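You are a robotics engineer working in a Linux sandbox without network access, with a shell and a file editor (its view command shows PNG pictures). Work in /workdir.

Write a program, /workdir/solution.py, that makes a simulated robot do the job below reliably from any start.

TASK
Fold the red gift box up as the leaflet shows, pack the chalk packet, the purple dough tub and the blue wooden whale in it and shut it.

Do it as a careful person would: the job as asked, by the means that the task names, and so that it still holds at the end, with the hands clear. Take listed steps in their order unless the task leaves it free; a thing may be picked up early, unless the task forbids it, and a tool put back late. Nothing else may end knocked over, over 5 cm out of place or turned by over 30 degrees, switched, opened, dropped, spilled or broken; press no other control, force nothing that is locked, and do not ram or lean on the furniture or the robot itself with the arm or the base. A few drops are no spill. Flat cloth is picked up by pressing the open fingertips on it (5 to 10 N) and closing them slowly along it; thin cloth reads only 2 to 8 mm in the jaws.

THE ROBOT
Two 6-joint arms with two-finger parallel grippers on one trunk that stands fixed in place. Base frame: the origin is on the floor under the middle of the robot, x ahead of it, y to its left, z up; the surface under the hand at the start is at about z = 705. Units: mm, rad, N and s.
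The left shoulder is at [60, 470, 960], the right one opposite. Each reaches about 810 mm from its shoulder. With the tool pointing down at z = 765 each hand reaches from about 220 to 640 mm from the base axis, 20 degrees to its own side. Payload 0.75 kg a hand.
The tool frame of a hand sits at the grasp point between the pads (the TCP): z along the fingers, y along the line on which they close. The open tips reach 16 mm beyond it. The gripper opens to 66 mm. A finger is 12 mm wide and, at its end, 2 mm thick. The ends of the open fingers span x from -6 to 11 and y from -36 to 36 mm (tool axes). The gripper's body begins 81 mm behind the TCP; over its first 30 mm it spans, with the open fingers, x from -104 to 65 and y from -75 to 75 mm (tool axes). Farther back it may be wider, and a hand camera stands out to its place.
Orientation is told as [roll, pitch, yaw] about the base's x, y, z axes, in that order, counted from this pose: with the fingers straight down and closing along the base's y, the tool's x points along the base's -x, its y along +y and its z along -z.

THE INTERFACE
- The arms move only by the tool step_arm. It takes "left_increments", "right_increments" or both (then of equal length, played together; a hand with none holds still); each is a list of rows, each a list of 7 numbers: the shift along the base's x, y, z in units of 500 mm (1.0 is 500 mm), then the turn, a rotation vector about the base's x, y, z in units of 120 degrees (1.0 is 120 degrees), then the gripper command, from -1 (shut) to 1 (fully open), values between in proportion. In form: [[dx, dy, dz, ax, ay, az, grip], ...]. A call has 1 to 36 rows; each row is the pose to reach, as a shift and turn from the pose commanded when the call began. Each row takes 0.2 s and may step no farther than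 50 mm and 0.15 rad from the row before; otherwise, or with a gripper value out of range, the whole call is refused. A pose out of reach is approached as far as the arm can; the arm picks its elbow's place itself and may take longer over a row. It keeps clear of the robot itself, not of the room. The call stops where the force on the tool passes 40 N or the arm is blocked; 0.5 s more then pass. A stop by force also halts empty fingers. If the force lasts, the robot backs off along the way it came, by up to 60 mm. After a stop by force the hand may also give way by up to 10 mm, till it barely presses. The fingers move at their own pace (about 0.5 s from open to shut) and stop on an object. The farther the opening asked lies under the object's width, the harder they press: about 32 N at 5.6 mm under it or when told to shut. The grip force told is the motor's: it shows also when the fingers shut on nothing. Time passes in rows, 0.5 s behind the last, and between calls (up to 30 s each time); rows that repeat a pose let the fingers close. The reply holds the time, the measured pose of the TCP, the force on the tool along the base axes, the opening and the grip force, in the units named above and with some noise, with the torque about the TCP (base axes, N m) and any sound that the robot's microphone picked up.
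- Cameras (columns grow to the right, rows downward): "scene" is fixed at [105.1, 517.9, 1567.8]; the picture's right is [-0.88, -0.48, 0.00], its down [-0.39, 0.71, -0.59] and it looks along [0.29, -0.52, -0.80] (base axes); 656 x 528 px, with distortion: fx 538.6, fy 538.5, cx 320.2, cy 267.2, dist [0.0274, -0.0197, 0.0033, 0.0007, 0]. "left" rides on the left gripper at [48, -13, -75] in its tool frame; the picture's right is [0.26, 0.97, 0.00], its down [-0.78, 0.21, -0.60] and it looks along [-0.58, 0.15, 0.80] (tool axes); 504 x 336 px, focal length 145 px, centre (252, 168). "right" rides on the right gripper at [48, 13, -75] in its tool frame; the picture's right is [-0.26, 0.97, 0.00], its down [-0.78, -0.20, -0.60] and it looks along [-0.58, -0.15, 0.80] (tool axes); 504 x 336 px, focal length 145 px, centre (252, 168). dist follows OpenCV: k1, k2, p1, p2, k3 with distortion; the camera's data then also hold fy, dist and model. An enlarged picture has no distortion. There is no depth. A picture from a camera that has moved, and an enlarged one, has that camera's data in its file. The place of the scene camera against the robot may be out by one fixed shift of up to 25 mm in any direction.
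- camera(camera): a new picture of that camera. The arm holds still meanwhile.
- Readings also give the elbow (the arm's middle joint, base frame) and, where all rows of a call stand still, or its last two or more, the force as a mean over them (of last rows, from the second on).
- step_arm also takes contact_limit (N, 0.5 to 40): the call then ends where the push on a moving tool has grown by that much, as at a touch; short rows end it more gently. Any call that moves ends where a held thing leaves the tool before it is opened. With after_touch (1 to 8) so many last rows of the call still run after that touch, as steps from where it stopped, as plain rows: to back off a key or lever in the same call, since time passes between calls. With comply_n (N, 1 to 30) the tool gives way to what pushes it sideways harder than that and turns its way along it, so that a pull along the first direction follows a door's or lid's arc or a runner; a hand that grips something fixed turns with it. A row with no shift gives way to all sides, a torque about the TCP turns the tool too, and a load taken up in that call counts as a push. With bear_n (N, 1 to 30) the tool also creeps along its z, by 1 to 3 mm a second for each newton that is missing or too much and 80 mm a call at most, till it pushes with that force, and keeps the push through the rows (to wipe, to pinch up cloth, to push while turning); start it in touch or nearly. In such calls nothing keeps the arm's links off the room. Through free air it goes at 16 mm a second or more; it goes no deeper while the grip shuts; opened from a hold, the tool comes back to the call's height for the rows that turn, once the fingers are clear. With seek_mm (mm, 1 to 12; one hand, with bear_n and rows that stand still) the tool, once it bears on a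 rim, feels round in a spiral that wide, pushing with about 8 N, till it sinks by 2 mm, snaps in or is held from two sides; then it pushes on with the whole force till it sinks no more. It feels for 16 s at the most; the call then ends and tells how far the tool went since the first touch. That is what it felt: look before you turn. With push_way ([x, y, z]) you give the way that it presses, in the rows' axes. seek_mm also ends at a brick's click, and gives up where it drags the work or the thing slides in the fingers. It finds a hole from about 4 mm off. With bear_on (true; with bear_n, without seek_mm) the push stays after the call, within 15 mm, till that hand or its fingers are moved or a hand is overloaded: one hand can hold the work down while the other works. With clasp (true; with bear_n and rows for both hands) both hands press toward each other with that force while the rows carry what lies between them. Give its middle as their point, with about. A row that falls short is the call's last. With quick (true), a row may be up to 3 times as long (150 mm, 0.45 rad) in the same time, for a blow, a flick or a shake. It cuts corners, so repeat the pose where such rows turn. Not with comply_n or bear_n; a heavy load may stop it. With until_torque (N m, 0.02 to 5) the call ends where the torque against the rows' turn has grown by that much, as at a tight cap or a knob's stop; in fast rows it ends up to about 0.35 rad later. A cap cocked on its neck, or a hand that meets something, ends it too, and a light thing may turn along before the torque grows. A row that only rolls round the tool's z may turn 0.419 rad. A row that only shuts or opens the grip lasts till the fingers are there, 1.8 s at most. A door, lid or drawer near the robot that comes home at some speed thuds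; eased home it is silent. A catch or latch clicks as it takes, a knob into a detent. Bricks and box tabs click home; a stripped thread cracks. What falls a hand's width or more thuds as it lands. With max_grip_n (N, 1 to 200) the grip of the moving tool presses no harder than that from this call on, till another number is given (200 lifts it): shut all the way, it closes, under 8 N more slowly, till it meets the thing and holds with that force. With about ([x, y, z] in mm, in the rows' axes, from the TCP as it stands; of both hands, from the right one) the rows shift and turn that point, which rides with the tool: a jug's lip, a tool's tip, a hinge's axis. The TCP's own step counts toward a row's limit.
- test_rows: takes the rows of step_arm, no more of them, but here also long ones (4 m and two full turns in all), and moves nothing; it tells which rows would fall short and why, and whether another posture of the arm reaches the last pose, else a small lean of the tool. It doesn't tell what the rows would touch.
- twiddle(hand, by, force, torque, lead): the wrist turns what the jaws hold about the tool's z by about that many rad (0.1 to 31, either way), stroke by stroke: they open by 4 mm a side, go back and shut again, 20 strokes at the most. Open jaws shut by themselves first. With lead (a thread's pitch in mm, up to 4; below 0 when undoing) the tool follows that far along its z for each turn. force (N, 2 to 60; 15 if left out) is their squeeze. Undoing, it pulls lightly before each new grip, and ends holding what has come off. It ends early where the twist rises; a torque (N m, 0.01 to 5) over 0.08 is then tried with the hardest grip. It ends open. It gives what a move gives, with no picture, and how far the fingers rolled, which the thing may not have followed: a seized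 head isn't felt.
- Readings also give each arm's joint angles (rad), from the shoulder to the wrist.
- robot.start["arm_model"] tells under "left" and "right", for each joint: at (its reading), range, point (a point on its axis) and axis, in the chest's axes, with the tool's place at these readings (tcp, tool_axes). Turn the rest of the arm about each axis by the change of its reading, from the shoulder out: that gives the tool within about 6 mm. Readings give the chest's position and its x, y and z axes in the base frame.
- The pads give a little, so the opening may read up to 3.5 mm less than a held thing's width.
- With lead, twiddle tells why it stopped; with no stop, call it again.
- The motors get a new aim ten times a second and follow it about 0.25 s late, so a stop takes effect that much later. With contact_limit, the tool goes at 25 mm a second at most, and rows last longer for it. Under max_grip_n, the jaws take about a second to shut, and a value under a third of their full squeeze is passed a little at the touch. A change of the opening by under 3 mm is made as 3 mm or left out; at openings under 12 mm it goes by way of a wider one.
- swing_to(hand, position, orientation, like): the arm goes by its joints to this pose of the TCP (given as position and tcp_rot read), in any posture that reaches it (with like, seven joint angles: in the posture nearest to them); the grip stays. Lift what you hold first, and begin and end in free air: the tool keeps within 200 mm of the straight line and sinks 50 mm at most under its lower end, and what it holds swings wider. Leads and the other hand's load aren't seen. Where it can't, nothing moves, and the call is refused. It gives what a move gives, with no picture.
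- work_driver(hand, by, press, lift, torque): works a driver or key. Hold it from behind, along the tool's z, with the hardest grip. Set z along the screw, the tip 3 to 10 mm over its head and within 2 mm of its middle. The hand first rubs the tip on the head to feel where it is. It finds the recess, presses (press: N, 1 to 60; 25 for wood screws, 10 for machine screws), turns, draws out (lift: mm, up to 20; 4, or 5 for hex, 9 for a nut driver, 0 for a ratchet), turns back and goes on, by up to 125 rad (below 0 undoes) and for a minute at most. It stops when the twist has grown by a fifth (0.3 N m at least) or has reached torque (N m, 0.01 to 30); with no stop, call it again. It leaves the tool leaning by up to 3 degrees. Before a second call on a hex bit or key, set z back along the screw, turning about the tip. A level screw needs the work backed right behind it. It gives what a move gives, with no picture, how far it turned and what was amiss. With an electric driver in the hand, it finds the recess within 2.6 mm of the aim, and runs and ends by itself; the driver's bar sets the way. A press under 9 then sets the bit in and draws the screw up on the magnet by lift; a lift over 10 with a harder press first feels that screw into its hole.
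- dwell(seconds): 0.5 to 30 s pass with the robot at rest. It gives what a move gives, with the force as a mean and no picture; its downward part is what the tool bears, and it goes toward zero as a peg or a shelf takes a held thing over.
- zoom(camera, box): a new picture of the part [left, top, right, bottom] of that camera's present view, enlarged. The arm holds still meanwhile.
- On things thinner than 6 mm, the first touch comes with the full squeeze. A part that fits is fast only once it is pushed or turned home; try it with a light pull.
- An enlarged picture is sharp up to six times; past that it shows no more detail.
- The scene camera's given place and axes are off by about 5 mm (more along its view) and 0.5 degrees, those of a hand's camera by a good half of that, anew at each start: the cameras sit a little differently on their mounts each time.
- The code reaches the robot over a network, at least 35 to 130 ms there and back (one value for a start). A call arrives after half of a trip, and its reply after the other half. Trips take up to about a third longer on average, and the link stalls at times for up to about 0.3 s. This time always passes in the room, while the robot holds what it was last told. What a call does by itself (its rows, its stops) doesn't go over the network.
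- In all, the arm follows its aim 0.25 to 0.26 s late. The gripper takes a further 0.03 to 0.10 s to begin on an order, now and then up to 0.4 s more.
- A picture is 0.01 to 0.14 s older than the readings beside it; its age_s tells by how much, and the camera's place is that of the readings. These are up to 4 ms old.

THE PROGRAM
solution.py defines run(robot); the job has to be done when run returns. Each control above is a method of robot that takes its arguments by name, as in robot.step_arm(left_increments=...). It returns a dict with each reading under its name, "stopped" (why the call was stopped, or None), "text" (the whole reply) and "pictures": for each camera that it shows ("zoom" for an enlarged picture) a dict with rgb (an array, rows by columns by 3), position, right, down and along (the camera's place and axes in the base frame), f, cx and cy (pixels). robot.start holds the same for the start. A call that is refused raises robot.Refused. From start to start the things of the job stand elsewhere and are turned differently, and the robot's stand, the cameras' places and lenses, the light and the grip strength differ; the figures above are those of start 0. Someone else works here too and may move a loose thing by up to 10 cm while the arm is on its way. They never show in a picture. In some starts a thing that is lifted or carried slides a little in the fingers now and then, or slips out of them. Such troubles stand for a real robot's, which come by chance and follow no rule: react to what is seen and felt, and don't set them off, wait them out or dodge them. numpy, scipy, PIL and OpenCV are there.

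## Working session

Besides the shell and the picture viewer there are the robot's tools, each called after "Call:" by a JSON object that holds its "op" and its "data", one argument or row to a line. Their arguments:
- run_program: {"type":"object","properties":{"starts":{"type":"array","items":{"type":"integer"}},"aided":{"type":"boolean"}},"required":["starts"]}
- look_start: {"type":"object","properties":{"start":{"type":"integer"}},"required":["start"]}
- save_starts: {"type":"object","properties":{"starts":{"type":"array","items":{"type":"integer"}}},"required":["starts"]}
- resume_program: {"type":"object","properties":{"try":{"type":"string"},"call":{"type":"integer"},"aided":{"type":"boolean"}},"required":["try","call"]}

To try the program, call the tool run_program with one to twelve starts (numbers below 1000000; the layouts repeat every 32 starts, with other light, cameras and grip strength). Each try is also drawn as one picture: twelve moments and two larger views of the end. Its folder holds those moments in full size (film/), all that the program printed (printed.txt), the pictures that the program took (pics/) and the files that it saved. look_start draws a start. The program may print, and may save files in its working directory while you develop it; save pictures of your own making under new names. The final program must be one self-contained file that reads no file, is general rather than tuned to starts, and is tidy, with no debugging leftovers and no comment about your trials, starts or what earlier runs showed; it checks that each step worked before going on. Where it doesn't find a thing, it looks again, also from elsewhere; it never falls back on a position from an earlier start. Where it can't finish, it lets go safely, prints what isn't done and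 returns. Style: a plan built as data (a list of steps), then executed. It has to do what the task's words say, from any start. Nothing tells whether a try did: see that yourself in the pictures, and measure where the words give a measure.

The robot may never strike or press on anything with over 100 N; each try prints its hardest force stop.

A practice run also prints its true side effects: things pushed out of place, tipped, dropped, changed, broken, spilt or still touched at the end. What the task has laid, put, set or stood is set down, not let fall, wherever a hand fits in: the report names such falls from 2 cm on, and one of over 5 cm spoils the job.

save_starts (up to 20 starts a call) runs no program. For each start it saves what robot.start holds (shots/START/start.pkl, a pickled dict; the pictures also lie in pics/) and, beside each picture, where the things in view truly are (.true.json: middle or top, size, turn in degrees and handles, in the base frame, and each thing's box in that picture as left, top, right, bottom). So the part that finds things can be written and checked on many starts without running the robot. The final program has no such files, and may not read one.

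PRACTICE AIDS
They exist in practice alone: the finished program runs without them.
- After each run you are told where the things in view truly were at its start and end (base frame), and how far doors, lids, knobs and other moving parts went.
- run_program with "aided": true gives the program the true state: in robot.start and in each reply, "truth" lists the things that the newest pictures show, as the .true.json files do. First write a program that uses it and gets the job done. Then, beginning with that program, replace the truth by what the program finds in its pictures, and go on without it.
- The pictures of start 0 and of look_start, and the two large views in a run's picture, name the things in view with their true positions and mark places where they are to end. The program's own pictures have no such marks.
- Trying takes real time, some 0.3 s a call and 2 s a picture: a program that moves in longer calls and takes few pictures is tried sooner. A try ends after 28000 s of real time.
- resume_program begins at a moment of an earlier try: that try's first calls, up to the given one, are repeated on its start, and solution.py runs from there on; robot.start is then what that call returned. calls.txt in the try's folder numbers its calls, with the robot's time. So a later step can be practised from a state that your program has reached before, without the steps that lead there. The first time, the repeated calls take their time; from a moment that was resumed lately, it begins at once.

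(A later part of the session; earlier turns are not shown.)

```bash
cd /workdir && cat src/e_room.py src/f_fold.py src/g_eyes.py src/h_place.py
```

```text
# ---------------------------------------------------------------- seeing the presents and the room

def colours(rgb):
    """Which pixels show what colour, judged against the table top so that the light and the camera don't matter."""
    level = 100 * np.log(cv2.GaussianBlur(rgb.astype('f4'), (0, 0), 0.7) + 3)
    tint = np.stack([level[..., 0] - level[..., 1], level[..., 2] - level[..., 1], level.max(-1)], -1)
    usual = np.array([12, -46, 480])
    table = np.median(np.vstack([tint[(np.abs(tint - usual) < (20, 25, 100)).all(-1)], usual]), 0)
    r, b, light = np.moveaxis(tint - table, -1, 0)
    return dict(lit=light > -75, wood=(np.abs(r) < 18) & (np.abs(b) < 24) & (light > -120), red=redness(rgb) > 0.2,
                purple=(r > 12) & (b > 68), blue=(r < -35) & (b > 55), green=(r < -35) & (b < 40),
                white=(np.abs(r + 8) < 18) & (np.abs(b - 42) < 28) & (b + light / 2 > 32))


def prism(outline, low, high):
    return np.array([(x, y, z) for x, y in outline for z in (low, high)], float)


def block(x, y, low, high):
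    return prism([(a, b) for a in x for b in y], low, high)


class Present:
    """A thing to be packed. It is gripped across its y, at a point on its x."""

    def __init__(self, name, solids, paint, symmetry, grip_at, width):
        self.name, self.solids, self.paint, self.symmetry = name, solids, paint, symmetry
        self.grip_at, self.width = grip_at, width

    def find(self, cam, centre, reach):
        """Its place and yaw, or None if it doesn't show within reach of centre."""
        masks = colours(cam['rgb'])
        score = np.select([masks[name] for name in (*self.paint, 'wood', 'red')], [*self.paint.values(), -0.7, -0.2], 0)
        place, yaw, apart = locate(cam, score, self.solids, centre, reach, np.arange(0, self.symmetry, 10), 3, rim=9)
        yaws = yaw + np.arange(-8, 9) * 1.5 if self.symmetry > 10 else [0]
        place, yaw, cover = locate(cam, score, self.solids, place, 8, yaws, 0.7, rim=3)
        return (place, yaw) if min(apart, cover) > 0.25 else None


CHALK = Present('chalk packet', [block((-42.5, 42.5), (-25, 25), 0, 20)], dict(white=1, green=1, blue=0.2), 180, 0, 50)
TUB = Present('purple dough tub', [prism([24.5 * toward(a)[:2] for a in range(0, 360, 15)], 25, 30)],
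              dict(purple=1, white=0), 10, 0, 49)
WHALE = Present('blue wooden whale',
                [prism([(-35, -14), (-30, -19), (16, -18), (30, 2), (14, 0), (-4, 18), (-30, 18), (-35, 12)], 0, 20),
                 prism([(20, 2), (30, 2), (35, 12), (20, 16)], 0, 20)], dict(blue=1), 360, -17, 37)
TRAY = np.array([80.0, 135.0, 14.0])    # half its width and length, and its height
TRAY_FLOOR = 5.0


def find_tray(cam, near):
    """The tray's middle and yaw, from the light line of its rim."""
    grey = np.log(cam['rgb'].sum(2) + 30.0)
    ridge = np.clip(grey - cv2.GaussianBlur(grey, (0, 0), cam['f'] / 80), -0.2, 0.2) * colours(cam['rgb'])['wood']
    (x, y, z), w = TRAY, 3
    rim = [block((s * x, s * (x - w)), (-y, y), z, z) for s in (1, -1)] + [block((-x, x), (s * y, s * (y - w)), z, z) for s in (1, -1)]
    return locate(cam, ridge, rim, np.r_[near[:2], TABLE], 110, np.arange(0, 180, 2), 2)[:2]


class Room:
    """How far each place is from what stands round the work, and where the table can be relied on."""

    CENTRE, SPAN, CELL = np.array([500, 200, TABLE]), 700, 7
    SLOPE = 2.2     # what stands on the table is taken to rise away from the robot as steeply as the leaflet

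    def __init__(self, cams, blank, tray):
        steps = np.arange(-self.SPAN, self.SPAN + 1, self.CELL)
        cells = self.CENTRE + steps[:, None, None] * X + steps[None, :, None] * Y
        self.corner, self.tray = cells[0, 0], tray
        self.tray_corners = block((-TRAY[0], TRAY[0]), (-TRAY[1], TRAY[1]), 0, 0) @ turn(Z, tray[1]).T + tray[0]
        self.front = min(self.tray_corners[:, 0].min() - 10, blank.corners(['floor'])[0][:, 0].min())
        free, seen = blank.distance(cells) < 10, np.zeros(cells.shape[:2], bool)
        for cam in cams:
            masks = colours(cam['rgb'])
            steep = np.linalg.norm((cells - cam['position'])[..., :2], axis=-1) < 1.5 * (cam['position'][2] - TABLE)
            free |= steep & (top_view(cam, masks['wood'], self.CENTRE, self.SPAN, self.CELL) > 0.9)
            seen |= steep & (top_view(cam, masks['lit'], self.CENTRE, self.SPAN, self.CELL) > 0.9)
        standing = seen & ~free & ~self.in_tray(cells, 15) & (cells[..., 0] > self.front + 60)
        height = 40.0 * binary_opening(standing, np.ones((3, 3)))
        for i in range(1, len(steps)):
            before = maximum_filter1d(height[i - 1], 3 if i % 3 == 0 else 1)
            height[i] = np.maximum(height[i], (before + self.SLOPE * self.CELL) * (before > 0))
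        height = np.maximum.reduce([np.minimum(height, 270), 36 * self.in_tray(cells), 145 * (cells[..., 0] < 175)])
        self.clear = distance_transform_edt(np.arange(0, 330, self.CELL) >= height[..., None], sampling=self.CELL)

    def in_tray(self, points, margin=0.0):
        return (np.abs((points - self.tray[0]) @ turn(Z, self.tray[1]))[..., :2] < TRAY[:2] + margin).all(-1)

    def clearance(self, points):
        index = np.moveaxis((points - self.corner) / self.CELL, -1, 0)
        return map_coordinates(self.clear, index, order=1, mode='nearest') - self.CELL / 2

# ---------------------------------------------------------------- folding

TAPER = 0.093       # the pads lean apart behind their tips by this much per mm
SQUARE = -1.5       # roll at which one tip is on the card and the other just over the table
FULL_ROLL = 47.0
BEAR = dict(bear_n=13, push_way=[0, 0, -1])


def set_after(peak):
    """The bend that a crease keeps once it has been bent this far."""
    return max(0.0, 0.6 * (peak - 17))


class Flap:
    """A panel seen along its crease. A narrow strip between two creases may come before it and takes half the bend."""

    def __init__(self, length, strip=0.0):
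        self.length, self.strip = length, strip

    def point(self, bend, share=1.0):
        """The point of its outer face at this share of its length."""
        along, normal = np.array([cosd(bend), sind(bend)]), np.array([sind(bend), -cosd(bend)])
        root = self.strip * np.array([cosd(bend / 2), sind(bend / 2)]) + (0, CARD / 2)
        return root + share * self.length * along + CARD / 2 * normal

    def jaw_gap(self, bend, roll, anchor):
        """The gap at which the outer finger meets it while the inner one stands at anchor."""
        across, up = np.array([cosd(roll), sind(roll)]), np.array([-sind(roll), cosd(roll)])
        edge, normal = self.point(bend) - (anchor, CARD), np.array([sind(bend), -cosd(bend)])
        return edge @ (across - TAPER * up) if bend < roll + 85 else (edge @ normal) / (across @ normal)

    def course(self, bend, most, inmost):
        """Where the inner finger stands, and the (bend, roll) by which the outer one lifts it as far as it can.

        A low flap's edge sticks on the pad and rises with the roll; a steep one slides and can be shut in the jaws."""
        e, h = self.point(bend)
        anchor = max(inmost, e - TAPER * h - OPEN + 4)
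        held_at = (self.point(bend) - (anchor, CARD)) @ (-sind(SQUARE), cosd(SQUARE))
        roll, course = SQUARE, [(bend, SQUARE)]
        while bend - roll < 42 and roll < (FULL_ROLL if held_at > 8 else 38) and bend < most:
            bend += 3
            edge = self.point(bend) - (anchor, CARD)
            roll = min(FULL_ROLL, heading(edge) - math.degrees(math.asin(held_at / np.linalg.norm(edge))))
            course.append((bend, roll))
        while bend - roll >= 42 and bend < most:
            bend = min(most, bend + 5)
            roll = min(roll + 3.5, FULL_ROLL, heading(self.point(bend, 0.75) - (anchor, CARD)))
            course.append((bend, roll))
        return anchor, course


def ear_poses(box, name, flip, most=140):
    """One finger stands inside the corner, where it backs the side, and the other sweeps the ear round against it."""
    side, _, out, _ = PANELS[name]
    inward, ahead = -box.axes @ PANELS[side][2], box.axes @ out
    anchor = np.array([17.0, -30.0])
    foot = box.at(PANELS[side][1][0], PANELS[name][1][1], CARD) + anchor[0] * inward + anchor[1] * ahead
    overhang = 50 * cosd(box.bends[side]) - 30 * sind(min(0, box.bends[name]))
    swings = np.arange(25, 70)
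    clear = anchor[0] - (OPEN + 4) * sind(swings) + 19 * cosd(swings) < -overhang - 8
    first = swings[np.argmax(clear)] if clear.any() else swings[-1]
    tips = [anchor + OPEN * np.array([-sind(first), cosd(first)])]
    for bend in np.linspace(0, most, 15):
        radius = 28 + 4 * bend / 140
        tips.append(radius * np.array([sind(bend), cosd(bend)]) + CARD / 2 * np.array([-cosd(bend), sind(bend)]))
    return [Section(foot, unit(u * inward + v * ahead), box.axes[:, 2], flip).pose(0, 0, 3.5, min(OPEN, math.hypot(u, v)))
            for u, v in tips - anchor]


def tuck_poses(box, name, flip, most=121):
    """One finger stands on the back wall, and the other draws the ear in toward it."""
    side, _, out, _ = PANELS[name]
    inward, ahead = -box.axes @ PANELS[side][2], box.axes @ out
    anchor = np.array([72.0, 25.0])
    foot = box.at(PANELS[side][1][0], PANELS[name][1][1], CARD) + anchor[0] * inward + anchor[1] * ahead
    tips = [40 * np.array([sind(bend), cosd(bend)]) for bend in np.linspace(22, most, 14)]
    return [Section(foot, unit(u * inward + v * ahead), box.axes[:, 2], flip).pose(0, 0, 5, math.hypot(u, v))
            for u, v in tips - anchor]

# ---------------------------------------------------------------- looking

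def lookout(hand, point, yaws, distance):
    """The most upright pose from which the hand camera sees a point past the fingers, with its rows along y turned by a yaw."""
    arm, lens = hand.arm, hand.lens
    tcp, axes = arm.forward(lens['angles'])
    eye = (lens['position'] - tcp + distance * unit(lens['along'] - 0.53 * lens['down'])) @ axes
    twist, home = 90 - heading(lens['right'] @ axes), heading(arm.shoulder - point)
    for lean in range(0, 70, 5):
        poses = [(point - r @ eye, r) for r in (tool(yaw - twist, home, lean) for yaw in yaws)]
        best = max(poses, key=lambda pose: arm.margin([pose]))
        if arm.margin([best]) > 0.2:
            return best
    raise Failed('a place to look at is out of reach')


def calibration_poses(arm, point):
    """Poses of many kinds from which the hand sees a point on the table."""
    home, poses = heading(arm.shoulder - point), []
    for distance, yaw, lean_to, lean in [(260, 0, 0, 5), (160, 60, 60, 22), (140, 100, -40, 12), (130, 25, 180, 15),
                                         (130, -45, -70, 28), (120, -90, 120, 12), (110, -20, 20, 30)]:
        for more in range(0, 60, 5):
            r = tool(0, home, more) @ DOWN @ tool(home + 180 + yaw, home + lean_to, lean)
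            if arm.margin([(point - distance * r[:, 2], r)]) > 0.15 and -r[2, 2] * distance > 85:
                poses.append((point - distance * r[:, 2], r))
                break
    return poses


def calibrate(arm, pictures, box, trust):
    """Find the arm's joint offsets from pictures of the flat blank, whose place is known to trust (mm).

    Gives the blank and the number of pictures that agree."""
    spread = np.r_[np.radians([1.5, 1.5, 1.5, 2, 2.5, 2]), trust, trust, trust / 5]
    first = np.r_[np.zeros(6), box.origin[:2], box.yaw]
    arm.mount, x, views = find_mount(arm, pictures), first, {}

    def misfit(x):
        origin, axes, rows = np.r_[x[6:8], TABLE], turn(Z, x[8]), [(x - first) / spread]
        for angles, p, r, weight in views.values():
            true_p, true_r = arm.forward(angles + x[:6])
            rows.append(weight @ np.r_[origin + axes @ p - true_p, np.degrees(log_rot(axes @ r @ true_r.T))])
        return np.concatenate(rows)

    for index in [*range(len(pictures))] * 2:
        cam, guess = arm.camera(pictures[index], x[:6]), box.placed(*x[6:])
        if len(views) < 2:
            guess = locate_box(guess, cam, 80, guess.yaw + np.arange(-8, 9, 2))[0]
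        seen, doubt, share = fit_box(guess, cam, [12, 12, 12, 3, 3, 2], {})
        p, r = arm.forward(cam['angles'] + x[:6])
        views.pop(index, None)
        if share > 0.35:
            lever = np.eye(6)
            lever[:3, 3:] = np.radians(np.cross(np.eye(3), p - seen.origin)).T
            noise = lever @ doubt @ lever.T * 4 + np.diag([1.2, 1.2, 1.2, 0.3, 0.3, 0.3]) ** 2
            views[index] = cam['angles'], (p - seen.origin) @ seen.axes, seen.axes.T @ r, np.linalg.inv(np.linalg.cholesky(noise))
            x = least_squares(misfit, x, loss='soft_l1').x
    arm.offsets = x[:6]
    return box.placed(*x[6:]), int(np.sum(np.linalg.norm(misfit(x)[9:].reshape(-1, 6), axis=1) < 5))


# ---------------------------------------------------------------- where the box must stand for a step

def both_sides(points):
    return np.array([(x, side * y, z) for x, y, z in points for side in (1, -1)], float)


# Points on the outside of an open hand, in tool axes.
FINGERS = both_sides([(2, 36, 16), (15, 55, -30), (-15, 55, -30)])
BODY = both_sides([(0, 62, -55), (18, 76, -72), (-18, 76, -72), (0, 76, -98), (0, 30, -72), (64, 28, -71), (64, 28, -93),
                   (-75, 24, -95), (-115, 24, -95), (-115, 24, -135), (35, 35, -200), (-35, 35, -200)])


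def on_hand(points, p, r):
    return p[..., None, :] + points @ np.swapaxes(r, -1, -2)


def stacked(poses):
    return np.array([pose[0] for pose in poses]), np.array([pose[1] for pose in poses])


def ease_of(hand, room, p, r):
    """How easily a hand follows paths that run along the last axis: 0 is at the limit of its reach or room, 1 is at ease."""
    on_table = np.where(p[..., 2] < TABLE + 30, p[..., 0] - room.front, np.inf).min(-1)
    clear = room.clearance(on_hand(np.vstack([FINGERS, BODY]), p, r)).min((-1, -2))
    return np.min([hand.arm.margins(p, r) / 0.2, clear / 25, on_table / 20], 0)


class Places:
    """A grid of places (x, y, yaw) to which the box could be moved, with the one where it stands."""

    STRIDE = np.array([20, 20, 15])

    def __init__(self, box, room, may_turn):
        self.box, self.room = box, room
        here = np.array([*box.origin[:2], box.yaw])
        low = np.minimum(np.ceil(((230, -60) - here[:2]) / self.STRIDE[:2]), 0).astype(int)
        high = np.maximum(((600, 620) - here[:2]) // self.STRIDE[:2], 0).astype(int)
        grid = np.mgrid[low[0]:high[0] + 1, low[1]:high[1] + 1, :24 if may_turn else 1]
        self.shape = grid.shape[1:]
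        self.all = here + grid.reshape(3, -1).T * self.STRIDE
        self.here = np.ravel_multi_index((*-low, 0), self.shape)
        self.turns = Rotation.from_euler('z', self.all[:, 2:] - box.yaw, degrees=True).as_matrix()

    def carried(self, points, which):
        """Where points that go with the box would be at these places."""
        origins = np.c_[self.all[which, :2], np.full(len(which), self.box.origin[2])]
        return (points - self.box.origin) @ np.swapaxes(self.turns[which], 1, 2) + origins[:, None]

    def ease(self, tracks, which):
        """How easily the hands follow their tracks, which go with the box, at these places."""
        eases = []
        for hand, poses in tracks.items():
            p, r = stacked(poses[:-1:max(1, len(poses) // 5)] + poses[-1:])
            eases.append(np.minimum(ease_of(hand, self.room, self.carried(p, which), self.turns[which, None] @ r),
                                    self.box.distance(on_hand(BODY, p, r)).min() / 8))
        return np.min(eases, 0)

    def crowding(self):
        """How badly the box comes up against other things, or hangs over the table's edge, at each place."""
        which, frames = np.arange(len(self.all)), self.box.frames()
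        outline = np.vstack([SAMPLES[name][0][::9] @ frames[name][0].T + frames[name][1] for name in PANELS])
        middles = self.carried(np.array([self.box.origin, self.box.at(0, 90)]), which)
        return (np.maximum(0, 18 - self.room.clearance(self.carried(outline, which))).sum(1) / 10
                + np.maximum(0, self.room.front + 70 - middles[..., 0].min(1)) / 3)

    def costs(self, toll):
        """The cost of the cheapest way to each place, given the toll for passing each."""
        lengths = np.linalg.norm(np.mgrid[-1:2, -1:2, -1:2], axis=0)
        cost = np.full(self.shape, np.inf)
        cost.flat[self.here] = 0
        for _ in range(60):
            fenced = np.pad(cost, ((1, 1), (1, 1), (0, 0)), constant_values=np.inf)
            nearest = grey_erosion(fenced, structure=-lengths, mode='wrap')[1:-1, 1:-1]
            cost = np.minimum(cost, nearest + toll.reshape(self.shape))
        return cost.ravel()

    def route(self, cost, to):
        """The cheapest way from here to a place, as a list of places."""
        route = [to]
        while route[0] != self.here:
            apart = self.all - self.all[route[0]]
            apart = np.c_[apart[:, :2], wrap(apart[:, 2])] / self.STRIDE
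            near = np.flatnonzero((np.abs(apart).max(1) < 1.5) & (cost < cost[route[0]]))
            route.insert(0, near[np.argmin(cost[near] + np.linalg.norm(apart[near], axis=1))])
        return route


def find_route(box, room, handles, may_turn, wants):
    """A way for the box to a place where one of the first wanted sets of tracks is easy, and those after it too if possible.

    The handles are the ways to take hold of it."""
    places = Places(box, room, may_turn)
    crowding = places.crowding()
    toll = np.where(crowding < crowding[places.here] + 10, crowding, np.inf)
    which = np.flatnonzero(np.isfinite(toll))
    held = np.max([places.ease(tracks, which) for tracks in handles], 0)
    toll[which] += np.where(held > min(0.3, held[which == places.here][0] - 0.1), 3 * np.maximum(0, 1 - held), np.inf)
    cost = places.costs(toll)
    which = np.flatnonzero(np.isfinite(cost))
    worth, lasting = -cost[which] / 60 - crowding[which] / 4, 1.0
    for index, ways in enumerate(wants):
        ease = np.max([places.ease(tracks, which) for tracks in ways], 0)
        if index == 0:
            worth += 12 * np.minimum(ease, 0.6) + 3 * np.minimum(ease, 1.3)
        else:
            lasting = np.minimum(lasting, np.clip(ease - 0.4, 0, 0.8))
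            worth += 0.5 * lasting
        keep = np.argsort(-worth)[:500]
        which, worth, lasting = which[keep], worth[keep], np.broadcast_to(lasting, ease.shape)[keep]
    return places.all[places.route(cost, which[0])]
```

```bash
cd /workdir && cat src/i_skills.py src/m_plan.py
```

```text
# ---------------------------------------------------------------- the steps of folding

class Step:
    """A step of the plan. It has several variants; for each, tracks gives the poses of the hands that it needs."""

    variants, tries = (1, -1), 4

    def tracks(self, job, variant):
        return {job.left: self.poses(job.box, variant)}

    def ways(self, job):
        return [self.tracks(job, variant) for variant in self.variants]

    def will_do(self, job):
        """Whether the work can go on although the last try has not quite got there."""
        return False


class Bend(Step):
    """A step that is done once a panel is seen to stay at its goal."""

    def __init__(self, panel, goal, slack=10):
        self.panel, self.goal, self.slack = panel, goal, slack
        self.name = f'fold the {panel}'

    def bend(self, box):
        return box.bends[self.panel] + (box.bends['inner wall'] if self.panel == 'wall top' else 0)

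    def done(self, job):
        return self.bend(job.box) >= self.goal

    def will_do(self, job):
        return self.bend(job.box) >= self.goal - self.slack


def plant(hand, pose, grip, aside=np.zeros(3)):
    """Set the fingertips down on the card."""
    if hand.fly(raised(shifted(pose, aside), 68), raised(pose, 4), within=1.2):
        raise Failed('the hand met something on its way down')
    hand.play([raised(pose, h) for h in (2, 0.5, 0, 0, 0, 0)], [0, 0, 0, 5, 11, 14], max_grip_n=grip)


def bear(hand, poses, force):
    """Run through the poses while pressing the card to the table."""
    return hand.play(poses, force - 3, bear_n=force, push_way=[0, 0, -1])


def let_spring_back(hand, section):
    """Ease the jaws open round a flap and lift them off it."""
    p, r = hand.pose()
    roll = math.degrees(math.asin(section.flip * r[2, 1]))
    e, h = section.local(fingertips((p, r)) - r[:, 1] * section.flip * hand.gap / 2)
    gaps = np.linspace(hand.gap, OPEN, 2 + int((OPEN - hand.gap) / 9))
    rolls = np.linspace(roll, max(roll - 15, 15), len(gaps))
    hand.play([jaws(section.pose(e, h + 3, *at), told) for *at, told in
               zip([roll, roll, *rolls, rolls[-1]], [gaps[0], gaps[0], *gaps, OPEN], [hand.goal[2]] * 3 + [*gaps])])
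    hand.move(raised(hand.goal, 65))


class Crease(Bend):
    """One finger pins the card beside a crease while the other lifts the flap, a little farther with each stroke."""

    tries = 7

    def __init__(self, panel, goal, flap, most, inmost, push, slack=10):
        super().__init__(panel, goal, slack)
        self.flap, self.most, self.inmost, self.push = flap, most, inmost, push

    def course(self, box):
        return self.flap.course(max(0.0, self.bend(box)) + (self.panel == 'front wall'), self.most, self.inmost)

    def poses(self, box, flip):
        section, (anchor, course) = box.section(self.panel, flip), self.course(box)
        roll = SQUARE - (course[0][0] < 5)
        gap = self.flap.jaw_gap(course[0][0], SQUARE, anchor)
        poses = [jaws(section.pose(anchor, CARD, roll, max(gap, told)), told)
                 for told in (OPEN, *np.linspace(OPEN, gap - 8, 3 + int(max(0, OPEN - gap) / 8)), gap - 8, gap - 8)]
        for bend, roll in course[1:] + course[-1:] * 2:
            gap = max(CARD, self.flap.jaw_gap(bend, roll, anchor))
            poses.append(jaws(section.pose(anchor, CARD, roll, gap), max(0, gap - 8)))
        return poses

    def perform(self, job, flip):
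        hand = job.left
        job.look_before(hand, self.poses(job.box, flip)[0])
        section, poses, course = job.box.section(self.panel, flip), self.poses(job.box, flip), self.course(job.box)[1]
        first, peak = course[0][0], course[-1][0]
        plant(hand, poses[0], 11 if first < 5 or peak > 120 else 8, 14 * section.out)
        bear(hand, poses, self.push)
        if peak > 120:
            job.session.call('dwell', seconds=30)
        let_spring_back(hand, section)
        if self.panel == 'wall top':
            job.expect({'wall top': 4, 'inner wall': max(first, set_after(peak))}, 8)
        else:
            job.expect({self.panel: max(first, set_after(peak))}, 15)
            job.expect({ear: job.box.bends[ear] for ear in offspring(self.panel)[1:] if ear in job.doubts}, 8)


class FirmRoot(Bend):
    """The outer finger slides under the inner wall up to the narrow wall top, and pinches that upright."""

    def poses(self, box, flip):
        section, (r, t) = box.section('wall top', flip), box.frames()['inner wall']
        anchor = section.local(r @ (0, -185, 0) + t)[0] - OPEN + 3.5
        gap = 8.3 - anchor
        under = zip([SQUARE, SQUARE, 0, 4, 8, 10, 10, 8, 5, 2, 0, *[SQUARE] * 3], [OPEN, OPEN, *np.linspace(62, gap, 10), gap, gap])
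        over = zip([SQUARE, SQUARE, *np.linspace(0, 44, 14), 44, 44], gap - np.r_[0, 0, np.linspace(1, 9, 14), 9, 9])
        return ([section.pose(anchor, CARD, *at) for at in under]
                + [jaws(section.pose(anchor, CARD, roll, gap), max(0, gap - 8)) for roll, gap in over])

    def perform(self, job, flip):
        hand = job.left
        job.look_before(hand, self.poses(job.box, flip)[0])
        section, poses = job.box.section('wall top', flip), self.poses(job.box, flip)
        plant(hand, poses[0], 14, 14 * section.out)
        bear(hand, poses, 28)
        let_spring_back(hand, section)
        job.expect({'wall top': 70}, 20)
        job.expect({'inner wall': 30}, 6)


class SweepEar(Bend):
    """Turn an ear inward, round a finger that stands in the corner."""

    grip, push, hold, back_to, rest = 8, 14, 0.5, 7, 72

    def poses(self, box, flip):
        return ear_poses(box, self.panel, flip)

    def stroke(self, hand, poses):
        return hand.path([poses[0], poses[0], *poses, (None, None, poses[-1][2] - 4), (None,)], swivel=0.08)

    def perform(self, job, flip):
        hand, side = job.left, PANELS[self.panel][0]
        job.look_before(hand, self.poses(job.box, flip)[0])
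        poses = self.poses(job.box, flip)
        plant(hand, poses[0], self.grip)
        bear(hand, self.stroke(hand, poses), self.push)
        job.session.call('dwell', seconds=self.hold)
        off = hand.pose()[0] - poses[-1][0] + 4 * Z
        hand.move((poses[-1][0] + off,), (None,), *[shifted(pose, off) for pose in poses[:self.back_to - 1:-1]], swivel=0.12)
        hand.move(raised(hand.goal, 70))
        job.expect({self.panel: self.rest}, 20)
        job.expect({side: job.box.bends[side]}, 7)


class TuckEar(SweepEar):
    """Draw a back ear on past square, so that the back wall will rise behind it."""

    grip, push, hold, back_to, rest = 30, 16, 30, 2, 92

    def poses(self, box, flip):
        return tuck_poses(box, self.panel, flip)

    def stroke(self, hand, poses):
        return poses[:1] * 2 + poses + poses[-1:] * 2


class RollIn(Step):
    """Draw the front wall up by its inner wall, roll that over the ears, and squeeze it till its tabs stand over their slots."""

    name = 'roll the front wall over the ears'
    # The inner fingertip's e and h, the roll and the gap.
    OVER = [(0, 73, 20, 66), (-18, 63, -20, 66), (-24, 60, -22, 46), (-49, 57, -22, 46), (-54.4, 52.4, -21, 45),
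            (-61.3, 42, -12, 42), (-57.4, 30, -3, 38)]
    AGAIN = [(-54, 90, 0, 66), (-54, 70, 0, 66), (-54, 25, 0, 66)]
    UNDER = [(-54, 19, 0, 36), (-49, 11, 0, 30), (-44, 6, 0, 24), (-40, 5, 0, 18)]

    def poses(self, box, flip):
        section, (r, t) = box.section('front wall', flip), box.frames()['inner wall']
        e, h = section.local(r @ (0, -185, 0) + t)
        hook = [(e + 23.7, h + 19.3, 30, 66), (e + 17.7, h + 3.3, 30, 66), (e + 11.7, h - 5.7, 30, 66)]
        return [section.pose(*at) for at in (self.AGAIN if e < -15 and h < 55 else hook + self.OVER) + self.UNDER]

    def done(self, job):
        return job.box.bends['front wall'] > 80 and job.box.bends['wall top'] + job.box.bends['inner wall'] > 165

    def perform(self, job, flip):
        hand = job.left
        job.look_before(hand, job.box.section('front wall', flip).pose(-30, 20, 0, OPEN))
        section, poses = job.box.section('front wall', flip), self.poses(job.box, flip)
        hand.fly(raised(poses[0], 20), poses[0], poses[1], within=1.5)
        job.session.clicks = 0
        for index, pose in enumerate(poses[2:], 2):
            hand.move(pose, step=4 if index < len(poses) - len(self.UNDER) else 2, swivel=0.05, max_grip_n=200)
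        hand.move((None, None, 0), (None,), (None,))
        for roll in (8, 0, 10, -4, 0):
            hand.move(jaws(section.pose(-36, 4, roll, 10), 0), (None,), step=2, swivel=0.05)
            if roll == 0 and hand.gap < 10.5:
                break
        home = hand.gap < 10.5
        hand.move((None, None, 30), (None,), (None,), (None,))
        hand.move(raised(hand.goal, 75))
        job.box = job.box.placed(*job.box.at(0, 27)[:2], job.box.yaw)
        job.expect({name: 89 for name in PANELS if name.endswith(('side', 'front ear'))}, 2)
        if home:
            job.expect({'front wall': 90, 'wall top': 78, 'inner wall': 101}, 3)
        else:
            job.expect({'front wall': 85, 'wall top': 73, 'inner wall': 56}, 8)


class ClickTabs(Step):
    """Press on top of the front wall till its two tabs click into the floor."""

    name, tries, ALONG = 'click the tabs of the front wall home', 3, (0, 50, -50)

    def __init__(self):
        self.presses, self.height = 0, np.inf

    def poses(self, box, flip):
        section = box.section('front wall', flip, self.ALONG[self.presses % 3])
        return [section.pose(-4, h, 0, 0, 0) for h in (72, 60, 58, 56, 55, 55, 55)]

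    def done(self, job):
        return job.session.clicks >= 2

    def will_do(self, job):
        return self.height < 59 and job.box.bends['front wall'] > 82

    def perform(self, job, flip):
        hand = job.left
        job.look_before(hand, raised(self.poses(job.box, flip)[0], -60))
        poses = self.poses(job.box, flip)
        hand.fly(poses[0], poses[0], poses[1], within=1.5)
        hand.play(poses[2:], [0, 0, 4, 8, 10], max_grip_n=200)
        for force in (15, 28):
            hand.play([hand.goal] * 8, 10, bear_n=force, push_way=[0, 0, -1])
        self.presses, self.height = self.presses + 1, fingertips(hand.pose())[2] - job.box.origin[2]
        hand.move(raised(poses[0], 10))
        job.expect({'front wall': 89.5, 'wall top': 90, 'inner wall': 90}, 2)


def lid_point(wall, lid, far):
    """(e, h) from the back crease of a point on the outside of the lid, this far from its own crease."""
    return (np.array([0, CARD / 2]) + 51 * toward(wall)[:2] + far * toward(wall + lid)[:2]
            + CARD / 2 * toward(wall + lid - 90)[:2])


class RaiseLid(Bend):
    """One hand tips the box by its front wall, so that the other can get under the lid and stand it up."""

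    variants = [(holder, flip, lean, slide) for holder, leans, slides in (('left', (0,), (0, 60, 120)), ('right', (-35, 0, 35), (0,)))
                for flip in (1, -1) for lean in leans for slide in slides]
    # The box's tilt, the share of its slide toward the lifting hand, and that hand's e and h.
    COURSE = np.array([(20, 0, 215, 68), (20, 0, 160, 68), (8, 0, 158, 70), (-4, 0, *lid_point(23, 12, 118)),
                       (-6, 0.15, *lid_point(35, 19, 118)), (-6, 0.45, *lid_point(50, 28, 118)),
                       (-6, 0.75, *lid_point(63, 37, 118)), (-6, 1, *lid_point(76, 45, 118))])

    def hold(self, box, variant, tilt, share):
        _, flip, lean, slide = variant
        front = box.section('front wall', flip)
        pose = leaned(front.pose(-3.4, 14, 0, 0, 0), front.point(-3.4, 14), turn(front.out, lean))
        return shifted(leaned(pose, front.point(1.5, 0), turn(box.axes[:, 0], tilt)), -front.out * share * slide)

    def tracks(self, job, variant):
        holder, lifter = (job.left, job.right)[::1 if variant[0] == 'left' else -1]
        back = job.box.section('back wall')
        axes = tool(heading(back.out) + 180, heading(back.out), 62)
        rows = np.vstack([np.linspace(a, b, 6, endpoint=False) for a, b in zip(self.COURSE, self.COURSE[1:])] + [self.COURSE[-1:]])
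        return {holder: [self.hold(job.box, variant, 0, 0)] + [self.hold(job.box, variant, *row[:2]) for row in rows],
                lifter: [(back.point(e + share * variant[3], h) - TIP * axes[:, 2], axes, 40)
                         for _, share, e, h in [(0, 0, 228, 68), *rows]]}

    def perform(self, job, variant):
        holder, lifter = self.tracks(job, variant)
        job.park(lifter)
        job.look_before(holder, self.hold(job.box, variant, 0, 0))
        holding, lifting = self.tracks(job, variant).values()
        job.take_wall(holder, holding[0], 25)
        back = job.box.axes[:, 1]
        job.approach(lifter, raised(shifted(lifting[0], 10 * back), 50))
        lifter.fly(lifting[0], within=3)
        holder.play([self.hold(job.box, variant, tilt, 0) for tilt in (*np.linspace(0, 20, 8), 20)])
        if not play_together({holder: holding[1:] + holding[-1:], lifter: lifting[1:] + lifting[-1:]}):
            job.session.call('dwell', seconds=30)
            lifter.play(lifting[:18:-2])
        lifter.move(shifted(lifter.goal, 80 * back))
        holder.move(self.hold(job.box, variant, 0, 1))
        job.leave_wall(holder)
        job.box = job.box.placed(*job.box.at(0, variant[3])[:2], job.box.yaw)
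        job.expect({'back wall': 45}, 15)
        job.expect({'lid': 13}, 5)
        job.park(job.right)

# ---------------------------------------------------------------- the plan

def make_plan():
    sides, side, wing = ('right', 'left'), Flap(51.5), Flap(43)
    return [
        *[Crease(f'{name} side', 72, side, most=160, inmost=-34, push=19) for name in sides],
        *[SweepEar(f'{name} {end} ear', 58) for end in ('front', 'back') for name in sides],
        Crease('wall top', 28, Flap(50.5, 6.8), most=80, inmost=-56, push=26),
        FirmRoot('wall top', 80),
        Crease('front wall', 37, Flap(58), most=92, inmost=-23, push=24),
        *[Crease(f'{name} side', 79, side, most=97, inmost=-30, push=22) for name in sides],
        RollIn(),
        ClickTabs(),
        *[Crease(name, 90, wing, most=160, inmost=-30, push=21, slack=4) for name in ('right lid wing', 'left lid wing', 'lid flap')],
        *[TuckEar(f'{name} back ear', 86, slack=4) for name in sides],
        RaiseLid('back wall', 30),
    ]
```

```bash
cd /workdir && cat src/l_job.py dev.py mk.sh show.sh last.sh r.py; ls runs | tail -12
```

```text
# ---------------------------------------------------------------- the job

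class Job:
    """The two hands, and what is known of the box, the presents and the room."""

    def __init__(self, robot):
        self.session = Session(robot)
        self.left, self.right = Hand(self.session, 'left'), Hand(self.session, 'right')
        self.box = self.room = None
        self.doubts = {}        # how far each bend may be off (degrees)
        self.places = {}        # where each present was last seen, and its yaw
        self.surveyed = None    # the latest picture of the whole box, unless it has been touched since

    # ---- getting about

    @property
    def safe_height(self):
        return max(TABLE + 50, self.box.top if self.box else 0) + 45

    def over(self, hand, pose):
        return hand.arm.pulled_in(raised(pose, max(0, self.safe_height - fingertips(pose)[2])))

    def approach(self, hand, pose):
        """Bring an empty hand to a pose from above."""
        if fingertips(hand.pose())[2] < self.safe_height - 10:
            hand.move(self.over(hand, hand.goal))
        if hand.gap < OPEN - 2:
            hand.move((None, None, OPEN), (None,), (None,), max_grip_n=200)
        hand.swing(self.over(hand, pose))
        if fingertips(pose)[2] < self.safe_height and hand.fly(hand.arm.pulled_in(pose)):
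            raise Failed('the hand met something on its way down')

    def park(self, hand):
        spot = np.array([330, 1.1 * hand.arm.shoulder[1], TABLE + 320])
        if np.linalg.norm(hand.pose()[0] - spot) > 40:
            self.approach(hand, (spot, DOWN))

    def look_at(self, hand, point, yaws, distance):
        self.approach(hand, lookout(hand, point, yaws, distance))

    # ---- keeping track of the box

    def expect(self, bends, doubt):
        self.box = self.box.bent(bends)
        self.doubts |= dict.fromkeys(bends, doubt)

    def refit(self, box, cam, spread, least_share):
        """Fit the box to a picture, and keep the result if enough of its edges bear it out."""
        box, covariance, share = fit_box(box, cam, spread, self.doubts)
        if share > least_share:
            self.box = box
            self.doubts = dict(zip(self.doubts, np.maximum(2.5, 1.5 * np.sqrt(np.diag(covariance)[6:]))))
        return share > least_share

    def survey(self):
        """Find the box and its bends from high above it, looking wider and from elsewhere if need be."""
        for reach, turned, distance in ((40, 0, 420), (160, 0, 460), (260, 70, 460), (260, -70, 460)):
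            corners = np.vstack(self.box.corners())
            middle = (corners.min(0) + corners.max(0)) / 2
            self.look_at(self.left, middle, self.box.yaw + turned + np.array([0, 180]), distance)
            cam = self.left.view(corners + reach * np.sign(corners - middle) * (1, 1, 0))
            box = locate_box(self.box, cam, reach, self.box.yaw + np.arange(-reach / 4, reach / 4 + 1, 5))[0]
            for name in [name for name, doubt in self.doubts.items() if doubt > 10]:
                box = fit_box(box, cam, [4, 4, 1, 0.2, 0.2, 1.5], {other: 3 for other in self.doubts if other != name})[0]
                box = box.bent({name: scan_bend(box, cam, name, self.doubts[name])})
            if self.refit(box, cam, [4, 4, 2, 0.3, 0.3, 1.5], 0.55):
                self.box, self.surveyed = self.box.placed(*self.box.origin[:2], self.box.yaw), cam
                return
        raise Failed('the box is not to be seen')

    def look_before(self, hand, pose):
        """Look at the box from just above where the hand is going, so that the arm's errors cancel."""
        self.surveyed = None
        self.approach(hand, raised(pose, 110))
        cam = hand.view(fingertips(pose) + block((-110, 110), (-110, 110), 0, 0))
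        if not self.refit(self.box, cam, [3, 3, 2, 0.3, 0.3, 0.7], 0.35):
            raise Failed('the box is not where it was')

    # ---- moving the box

    def take_wall(self, hand, pose, force):
        if hand.fly(jaws(shifted(pose, -55 * pose[1][:, 2]), 38), jaws(pose, 38), within=1.5):
            raise Failed('the hand met something on its way down')
        hand.move((None, None, 0), (None,), (None,), max_grip_n=force)
        if not 1 < hand.gap < 14:
            raise Failed('the hand has missed the wall')

    def leave_wall(self, hand):
        hand.move((None, None, 34), (None,), (None,))
        hand.move(shifted(hand.goal, -60 * hand.goal[1][:, 2]))

    def handles(self, box):
        """Poses by which the box can be moved: holding a side that stands, or else pressing on its floor."""
        sides = [name for name in ('left side', 'right side') if box.bends[name] > 60]
        if not sides:
            return [Section(box.at(0, y), box.axes[:, axis], Z, flip).pose(0, CARD, 0, OPEN, 0)
                    for y, axis in ((40, 0), (40, 1)) for flip in (1, -1)]
        return [box.section(name, flip).pose(*(26 * toward(box.bends[name])[:2]), box.bends[name] - 90, 0, 0)
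                for name in sides for flip in (1, -1)]

    def move_box(self, route):
        """Slide the box along the route, as far as one hold can take it."""
        hand = self.left
        tracks = list(zip(*[self.handles(self.box.placed(*place)) for place in route]))

        def range_of(index):
            eases = [float(ease_of(hand, self.room, *stacked(tracks[index][:n + 1]))) for n in range(len(route))]
            clear = self.box.distance(on_hand(BODY, *tracks[index][0][:2])).min() > 5
            return clear, sum(ease > 0.2 for ease in eases), eases[-1] if eases[-1] > 0.2 else eases[0]

        index = max(range(len(tracks)), key=range_of)
        count = max(2, range_of(index)[1])
        self.look_before(hand, tracks[index][0])
        first = self.handles(self.box)[index]
        track = [shifted(pose, first[0] - tracks[index][0][0]) for pose in tracks[index][:count]]
        if first[2] == OPEN:
            plant(hand, first, 8)
            bear(hand, hand.path([first, *track, track[-1]], step=8), 12)
            hand.move(raised(jaws(hand.pose(), OPEN), 40))
        else:
            self.take_wall(hand, first, 20)
            hand.move(*[raised(pose, 1) for pose in track], (None,), step=12, swivel=0.06)
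            self.leave_wall(hand)
        self.box = self.box.placed(*route[count - 1])

    def make_room(self, step, later):
        """Move the box till the hands can do this step, and give the variant that they do most easily."""
        for moves in range(6):
            places = Places(self.box, self.room, False)
            eases = [places.ease(tracks, [places.here])[0] for tracks in step.ways(self)]
            if max(eases) > 0.7 - 0.12 * moves:
                break
            handles = self.handles(self.box)
            route = find_route(self.box, self.room, [{self.left: [pose]} for pose in handles], handles[0][2] < OPEN,
                               [other.ways(self) for other in (step, *later[:7])])
            if len(route) < 2:
                break
            self.move_box(route)
            self.survey()
        if max(eases) < 0.05:
            raise Failed('there is no place where the hands can do it')
        return step.variants[int(np.argmax(eases))]

    # ---- getting to know the place

    def calibrate(self, hand, first, point, box, trust):
        pictures = [first]
        for pose in calibration_poses(hand.arm, point):
            if self.room is None or self.room.clearance(on_hand(np.vstack([FINGERS, BODY]), *pose)).min() > 15:
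                hand.fly(pose)
                pictures.append(hand.picture())
        box, agreeing = calibrate(hand.arm, pictures, box, trust)
        hand.goal = (*hand.pose(), OPEN)
        return box, agreeing, pictures

    def find_blank(self):
        """Find the flat blank, and learn the left arm's errors from it. Gives the pictures taken."""
        for x, y, yaw in ((400, 280, 0), (400, 280, 180), (380, 100, 90), (380, 480, -90)):
            point = np.array([x, y, TABLE])
            self.look_at(self.left, point, (yaw,), 460)
            first = self.left.picture()
            box, cover = locate_box(Box(point, np.eye(3)), self.left.arm.camera(first), 280, np.arange(0, 360, 6))
            if cover > 0.4:
                point = np.clip(box.origin, (350, 250, 0), (450, 400, TABLE))
                box, agreeing, pictures = self.calibrate(self.left, first, point, box, 40)
                if agreeing >= 4:
                    self.box = box
                    return pictures
        raise Failed('the flat box is not to be seen')

    def find_presents(self):
        """Find the tray and what lies in it. Gives the tray and the pictures taken."""
        hand, pictures, point = self.right, [], np.array([420, -150, TABLE + TRAY_FLOOR])
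        for yaw, reach in ((90, 260), (90, 200), (-90, 260), (0, 260), (180, 260)):
            self.look_at(hand, point, (yaw,), 440)
            pictures.append(hand.picture(point + block((-reach, reach), (-reach, reach), 0, 0)))
            cam = hand.arm.camera(pictures[-1])
            tub = TUB.find(cam, point, reach)
            if tub and np.linalg.norm(tub[0] - point) < 40:
                found = {present: present.find(cam, tub[0], 125) for present in (CHALK, TUB, WHALE)}
                if all(found.values()):
                    self.places = {present.name: place for present, place in found.items()}
                    return find_tray(cam, tub[0]), pictures
            point = tub[0] if tub else point
        raise Failed('the presents are not to be seen')

    def look_round(self):
        self.park(self.right)
        pictures = self.find_blank()
        for y, yaw in ((420, 0), (130, 0), (480, -90)):
            self.look_at(self.left, np.array([520, y, TABLE]), (yaw,), 440)
            pictures.append(self.left.picture())
        cams = [self.left.arm.camera(picture) for picture in pictures]
        self.survey()
        self.park(self.left)
        end = min((self.box.at(0, y) for y in (-110, 230)), key=lambda point: point[1])
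        self.look_at(self.right, end, (90, -90), 420)
        pictures = self.calibrate(self.right, self.right.picture(), end, self.box, 5)[2]
        tray, more = self.find_presents()
        self.room = Room(cams + [self.right.arm.camera(picture) for picture in pictures + more], self.box, tray)
        self.park(self.right)

    # ---- working through the plan

    def let_go(self):
        """Open both hands and lift them clear."""
        for hand in (self.left, self.right):
            if fingertips(hand.pose())[2] < self.safe_height - 10:
                hand.move(jaws(hand.pose(), min(OPEN, hand.gap + 20)), (None,), (None,), max_grip_n=200)
                hand.move(self.over(hand, hand.goal))
        self.park(self.right)

    def carry_out(self, step, later):
        """Try a step till it is seen to be done."""
        tries, mishaps = 0, 0
        while True:
            if self.surveyed is None:
                self.survey()
            if step.done(self) or tries >= step.tries and step.will_do(self):
                return
            if tries >= step.tries:
                raise Failed('it has not worked in several tries')
            try:
                step.perform(self, self.make_room(step, later))
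                tries += 1
            except Failed:
                mishaps += 1
                if mishaps > 4:
                    raise
                self.let_go()
            self.surveyed = None


# ---- development harness
import pickle, os, sys
np.set_printoptions(precision=1,suppress=True,linewidth=200)
_LOG=[]
def log(*a):
    if not _LOG: _LOG.append(open('log.txt','w'))
    print(*a,file=_LOG[0],flush=True)
class _P(pickle.Pickler):
    def persistent_id(s,o):
        if isinstance(o,type) and o.__module__==Session.__module__: return o.__name__
        if o is DEV.get('robot',0): return 'ROBOT'
class _U(pickle.Unpickler):
    def persistent_load(s,n): return DEV['robot'] if n=='ROBOT' else globals()[n]
DEV={'truth':{},'fresh':set(),'calls':0}
def _note(r):
    if r.get('truth'): DEV['fresh']=set()
    for t in r.get('truth',[]) or []:
        k=t['name'].replace('red gift box','').strip() or 'box';DEV['truth'][k]=t;DEV['fresh'].add(k)
_call0=Session.call
def _call(s,name,**kw):
    DEV['calls']+=1
    r=_call0(s,name,**kw);_note(r)
    if 'left_position' in r:
        s.last={k:v for k,v in r.items() if k not in('pictures','truth')}
        extra=[l for l in r['text'].split('\n') if not re.match(r'(time|(left|right)(_position|_tcp_rot|_ft_force|_wrist_torque|_finger_gap|_gripper_force|_joint|_elbow|_mean force| joints)|chest|stopped|truth|stops so far)',l) and l.strip()]
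        st=r['stopped'] and r['stopped'].replace('the force on the tool ','').split('(the read')[0].replace('the commanded pose is now the measured one','C=M').replace('(left hand): ','').replace('stopped in ','')
        if extra or (st and 'as much as' not in st): log('  call',DEV['calls'],name,st,extra or '')
    return r
Session.call=_call
def mark(job,tag=''):
    os.makedirs('st',exist_ok=True)
    if job.room is not None and job.room.clear.dtype!='f4': job.room.clear=job.room.clear.astype('f4')
    room,job.room=job.room,None
    if room is not None and not os.path.exists('st/room.pkl'): _P(open('st/room.pkl','wb')).dump(room)
    _P(open('st/%d.pkl'%DEV['calls'],'wb')).dump((job,{k:v for k,v in DEV.items() if k!='robot'}));job.room=room;log('== mark',DEV['calls'],tag)
def restore(robot,f):
    DEV['robot']=robot;job,d=_U(open('/workdir/runs/'+f+'.pkl','rb')).load();DEV.update(d);_note(robot.start)
    job.room=_U(open('/workdir/runs/'+f.split('/')[0]+'/st/room.pkl','rb')).load();return job
def begin(robot): DEV['robot']=robot;_note(robot.start)
def truebox():
    truth=DEV['truth'];b=truth['box'];c=np.array(b['centre'])
    M={'back wall':(0,76.6),'front wall':(0,-76.6),'right side':(91.5,0),'left side':(-91.5,0)}
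    F={'lid':(0,127.6),'lid flap':(0,270.7),'right lid wing':(87,199.3),'left lid wing':(-87,199.3)}
    if all(abs(truth[k]['now'])<2 for k in('lid','back wall') if k in truth): M.update(F)
    A=[(0,0)];B=[c[:2]]
    for k,v in M.items():
        if k in DEV['fresh']: A+=[v];B+=[truth[k]['pivot'][:2]]
    A=np.array(A)@[1,1j];B=np.array(B)@[1,1j]
    r=np.sum((B-B.mean())*np.conj(A-A.mean()))+5000*np.exp(1j*np.radians(b['yaw']));r/=abs(r);t=B.mean()-r*A.mean()
    return Box([t.real,t.imag,705],turn(Z,np.degrees(np.angle(r))),{k:truth[k]['now'] for k in PANELS if k in truth})
def short(k): return ''.join(w[0] for w in k.split())
def tstate():
    T=DEV['truth'];b=T['box']
    return ' '.join('%s=%.0f'%(short(k),t['now']) for k,t in sorted(T.items()) if k in PANELS and k in DEV['fresh'] and abs(t['now'])>0.9)+' @%d,%d,%d y%d t%d'%(*b['centre'],b['yaw'],b['tilt'])+('' if 'box' in DEV['fresh'] else ' STALE')
_fit0=fit_box
def fit_box(*a):
    r=_fit0(*a);DEV['share']=r[2];return r
_refit0=Job.refit
def _refit(j,box,cam,spread,least):
    before=dict(j.doubts);prior=j.box;ok=_refit0(j,box,cam,spread,least);kind='S' if spread[0]>3 else 'l'
    os.makedirs('looks',exist_ok=True);T=truebox() if 'box' in DEV['truth'] else None
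    pickle.dump(dict(cam={k:v for k,v in cam.items() if k!='red'},truth=T and T.__dict__,fresh=set(DEV['fresh']),prior=prior.__dict__,doubts=before,kind=kind,got=j.box.__dict__),open('looks/%03d.pkl'%DEV['calls'],'wb'))
    b=j.box;out=[]
    for k in PANELS:
        t=T.bends[k] if T and k in DEV['fresh'] else None
        if before.get(k,0)>6.5 or t is not None and abs(t-b.bends[k])>5: out.append('%s=%.0f/%s'%(short(k),b.bends[k],'?' if t is None else '%.0f'%t))
    log(' ',kind,DEV['calls'],'%.2f'%DEV['share'],'' if ok else 'REJECT','%d,%d/%d'%(*b.origin[:2],b.yaw),T and (b.origin-T.origin).round().astype(int),*out,('TILT %d'%DEV['truth']['box']['tilt'] if T and DEV['truth']['box']['tilt']>2 else ''))
    return ok
Job.refit=_refit
_room0=Job.make_room
def _room(j,step,later):
    try: v=_room0(j,step,later)
    except Failed as e: log(' ROOM',e);raise
    P=Places(j.box,j.room,False);log(' try',v,'ease %.1f'%P.ease(step.tracks(j,v),[P.here])[0],*(np.round(step.course(j.box)[1])[[0,-1],0] if isinstance(step,Crease) else ()));return v
Job.make_room=_room
_move0=Job.move_box
def _move(j,route): log(' move',route[0].round(),route[-1].round(),len(route));_move0(j,route)
Job.move_box=_move
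_go0=Job.let_go
def _go(j): log(' MISHAP',DEV['calls'],sys.exc_info()[1]);_go0(j)
Job.let_go=_go
def work(j,first=0,last=None):
    plan=make_plan()
    for i in range(first,last or len(plan)):
        mark(j,'%d %s t%d'%(i,plan[i].name,j.session.last['time']))
        try: j.carry_out(plan[i],plan[i+1:])
        except Failed as e: log('FAILED',e);break
    else: mark(j,'end')
    if 'box' in DEV['truth']: log(tstate())
#!/bin/bash
cd /workdir; cat src/[a-x]_*.py dev.py "$@" > solution.py; python3 -m py_compile solution.py
#!/bin/bash
# show.sh RUN [first-line-pattern] : condensed log
for d in /workdir/runs/$1*; do echo "#### $(basename $d)"; sed 's/  */ /g; s/\[ /[/g; s/ \]/]/g; s/\.0,/,/g; s/\.0\]/]/g; s/== mark/=/' $d/log.txt | sed -n "/${2:-.}/,\$p" | cut -c1-${3:-200} | tr '\n' '|' | sed 's/|=/\n=/g'; echo; grep -v '^$' $d/printed.txt | tail -4 | cut -c1-200; done
#!/bin/bash
R=$(ls -d /workdir/runs/* | tail -1); cat $R/log.txt | sed 's/  */ /g; s/\[ /[/g; s/ \]/]/g; s/\.0,/,/g; s/\.0\]/]/g' | sed -E "s/ (${3:-zzz})=[-0-9~]+//g" | cut -c1-${1:-260}; echo $R; ls $R/pics/*.png | tail -${2:-16} | xargs -n1 basename | sed 's/.png//' | tr '\n' ' '
def run(robot):
    j=restore(robot,'063_start29/st/414');h=j.left
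    st=make_plan()[13];flip=-1;j.doubts={}
    def tips(sec):
        p,r=h.pose();t=fingertips((p,r));y=r[:,1]*sec.flip*h.gap/2;return sec.local(t-y),sec.local(t+y)
    for r0,grip,push,under in[(-2.4,6,21,8),(-3.3,11,21,8),(-4.2,11,21,8),(-2.4,18,30,8),(-3.3,18,30,8),(-3.3,7,21,8),(-3.3,11,30,8),(-2.4,11,21,8)]:
        j.survey();j.look_before(h,st.poses(j.box,flip)[0]);sec=j.box.section(st.panel,flip);a,course=st.flap.course(0,21,-30);a+=2
        g=st.flap.jaw_gap(0,SQUARE,a)
        P=[jaws(sec.pose(a,CARD,r0,max(g,t)),t) for t in(66,66,g,g-8,g-8,g-8)]
        plant(h,P[0],grip,14*sec.out);bear(h,P,push);out=[r0,grip,push,'|',*tips(sec),h.squeeze]
        Q=[]
        for b,r in course[1:]+course[-1:]:
            g=st.flap.jaw_gap(b,r,a);Q+=[jaws(sec.pose(a,CARD,r-1,g),g-8)]
        bear(h,Q,push);j.session.call('camera',camera='left');log(*out,'|',*tips(sec),h.squeeze,DEV['truth']['right lid wing']['now'],'right lid wing' in DEV['fresh'])
        bear(h,Q[::-1],push);h.move(jaws(raised(P[0],3),66),(None,),raised(P[0],60))
062_start10
062_start15
062_start18
062_start22
062_start28
062_start29
062_start4
062_start5
063_start10
063_start29
064_start29
065_start29
```

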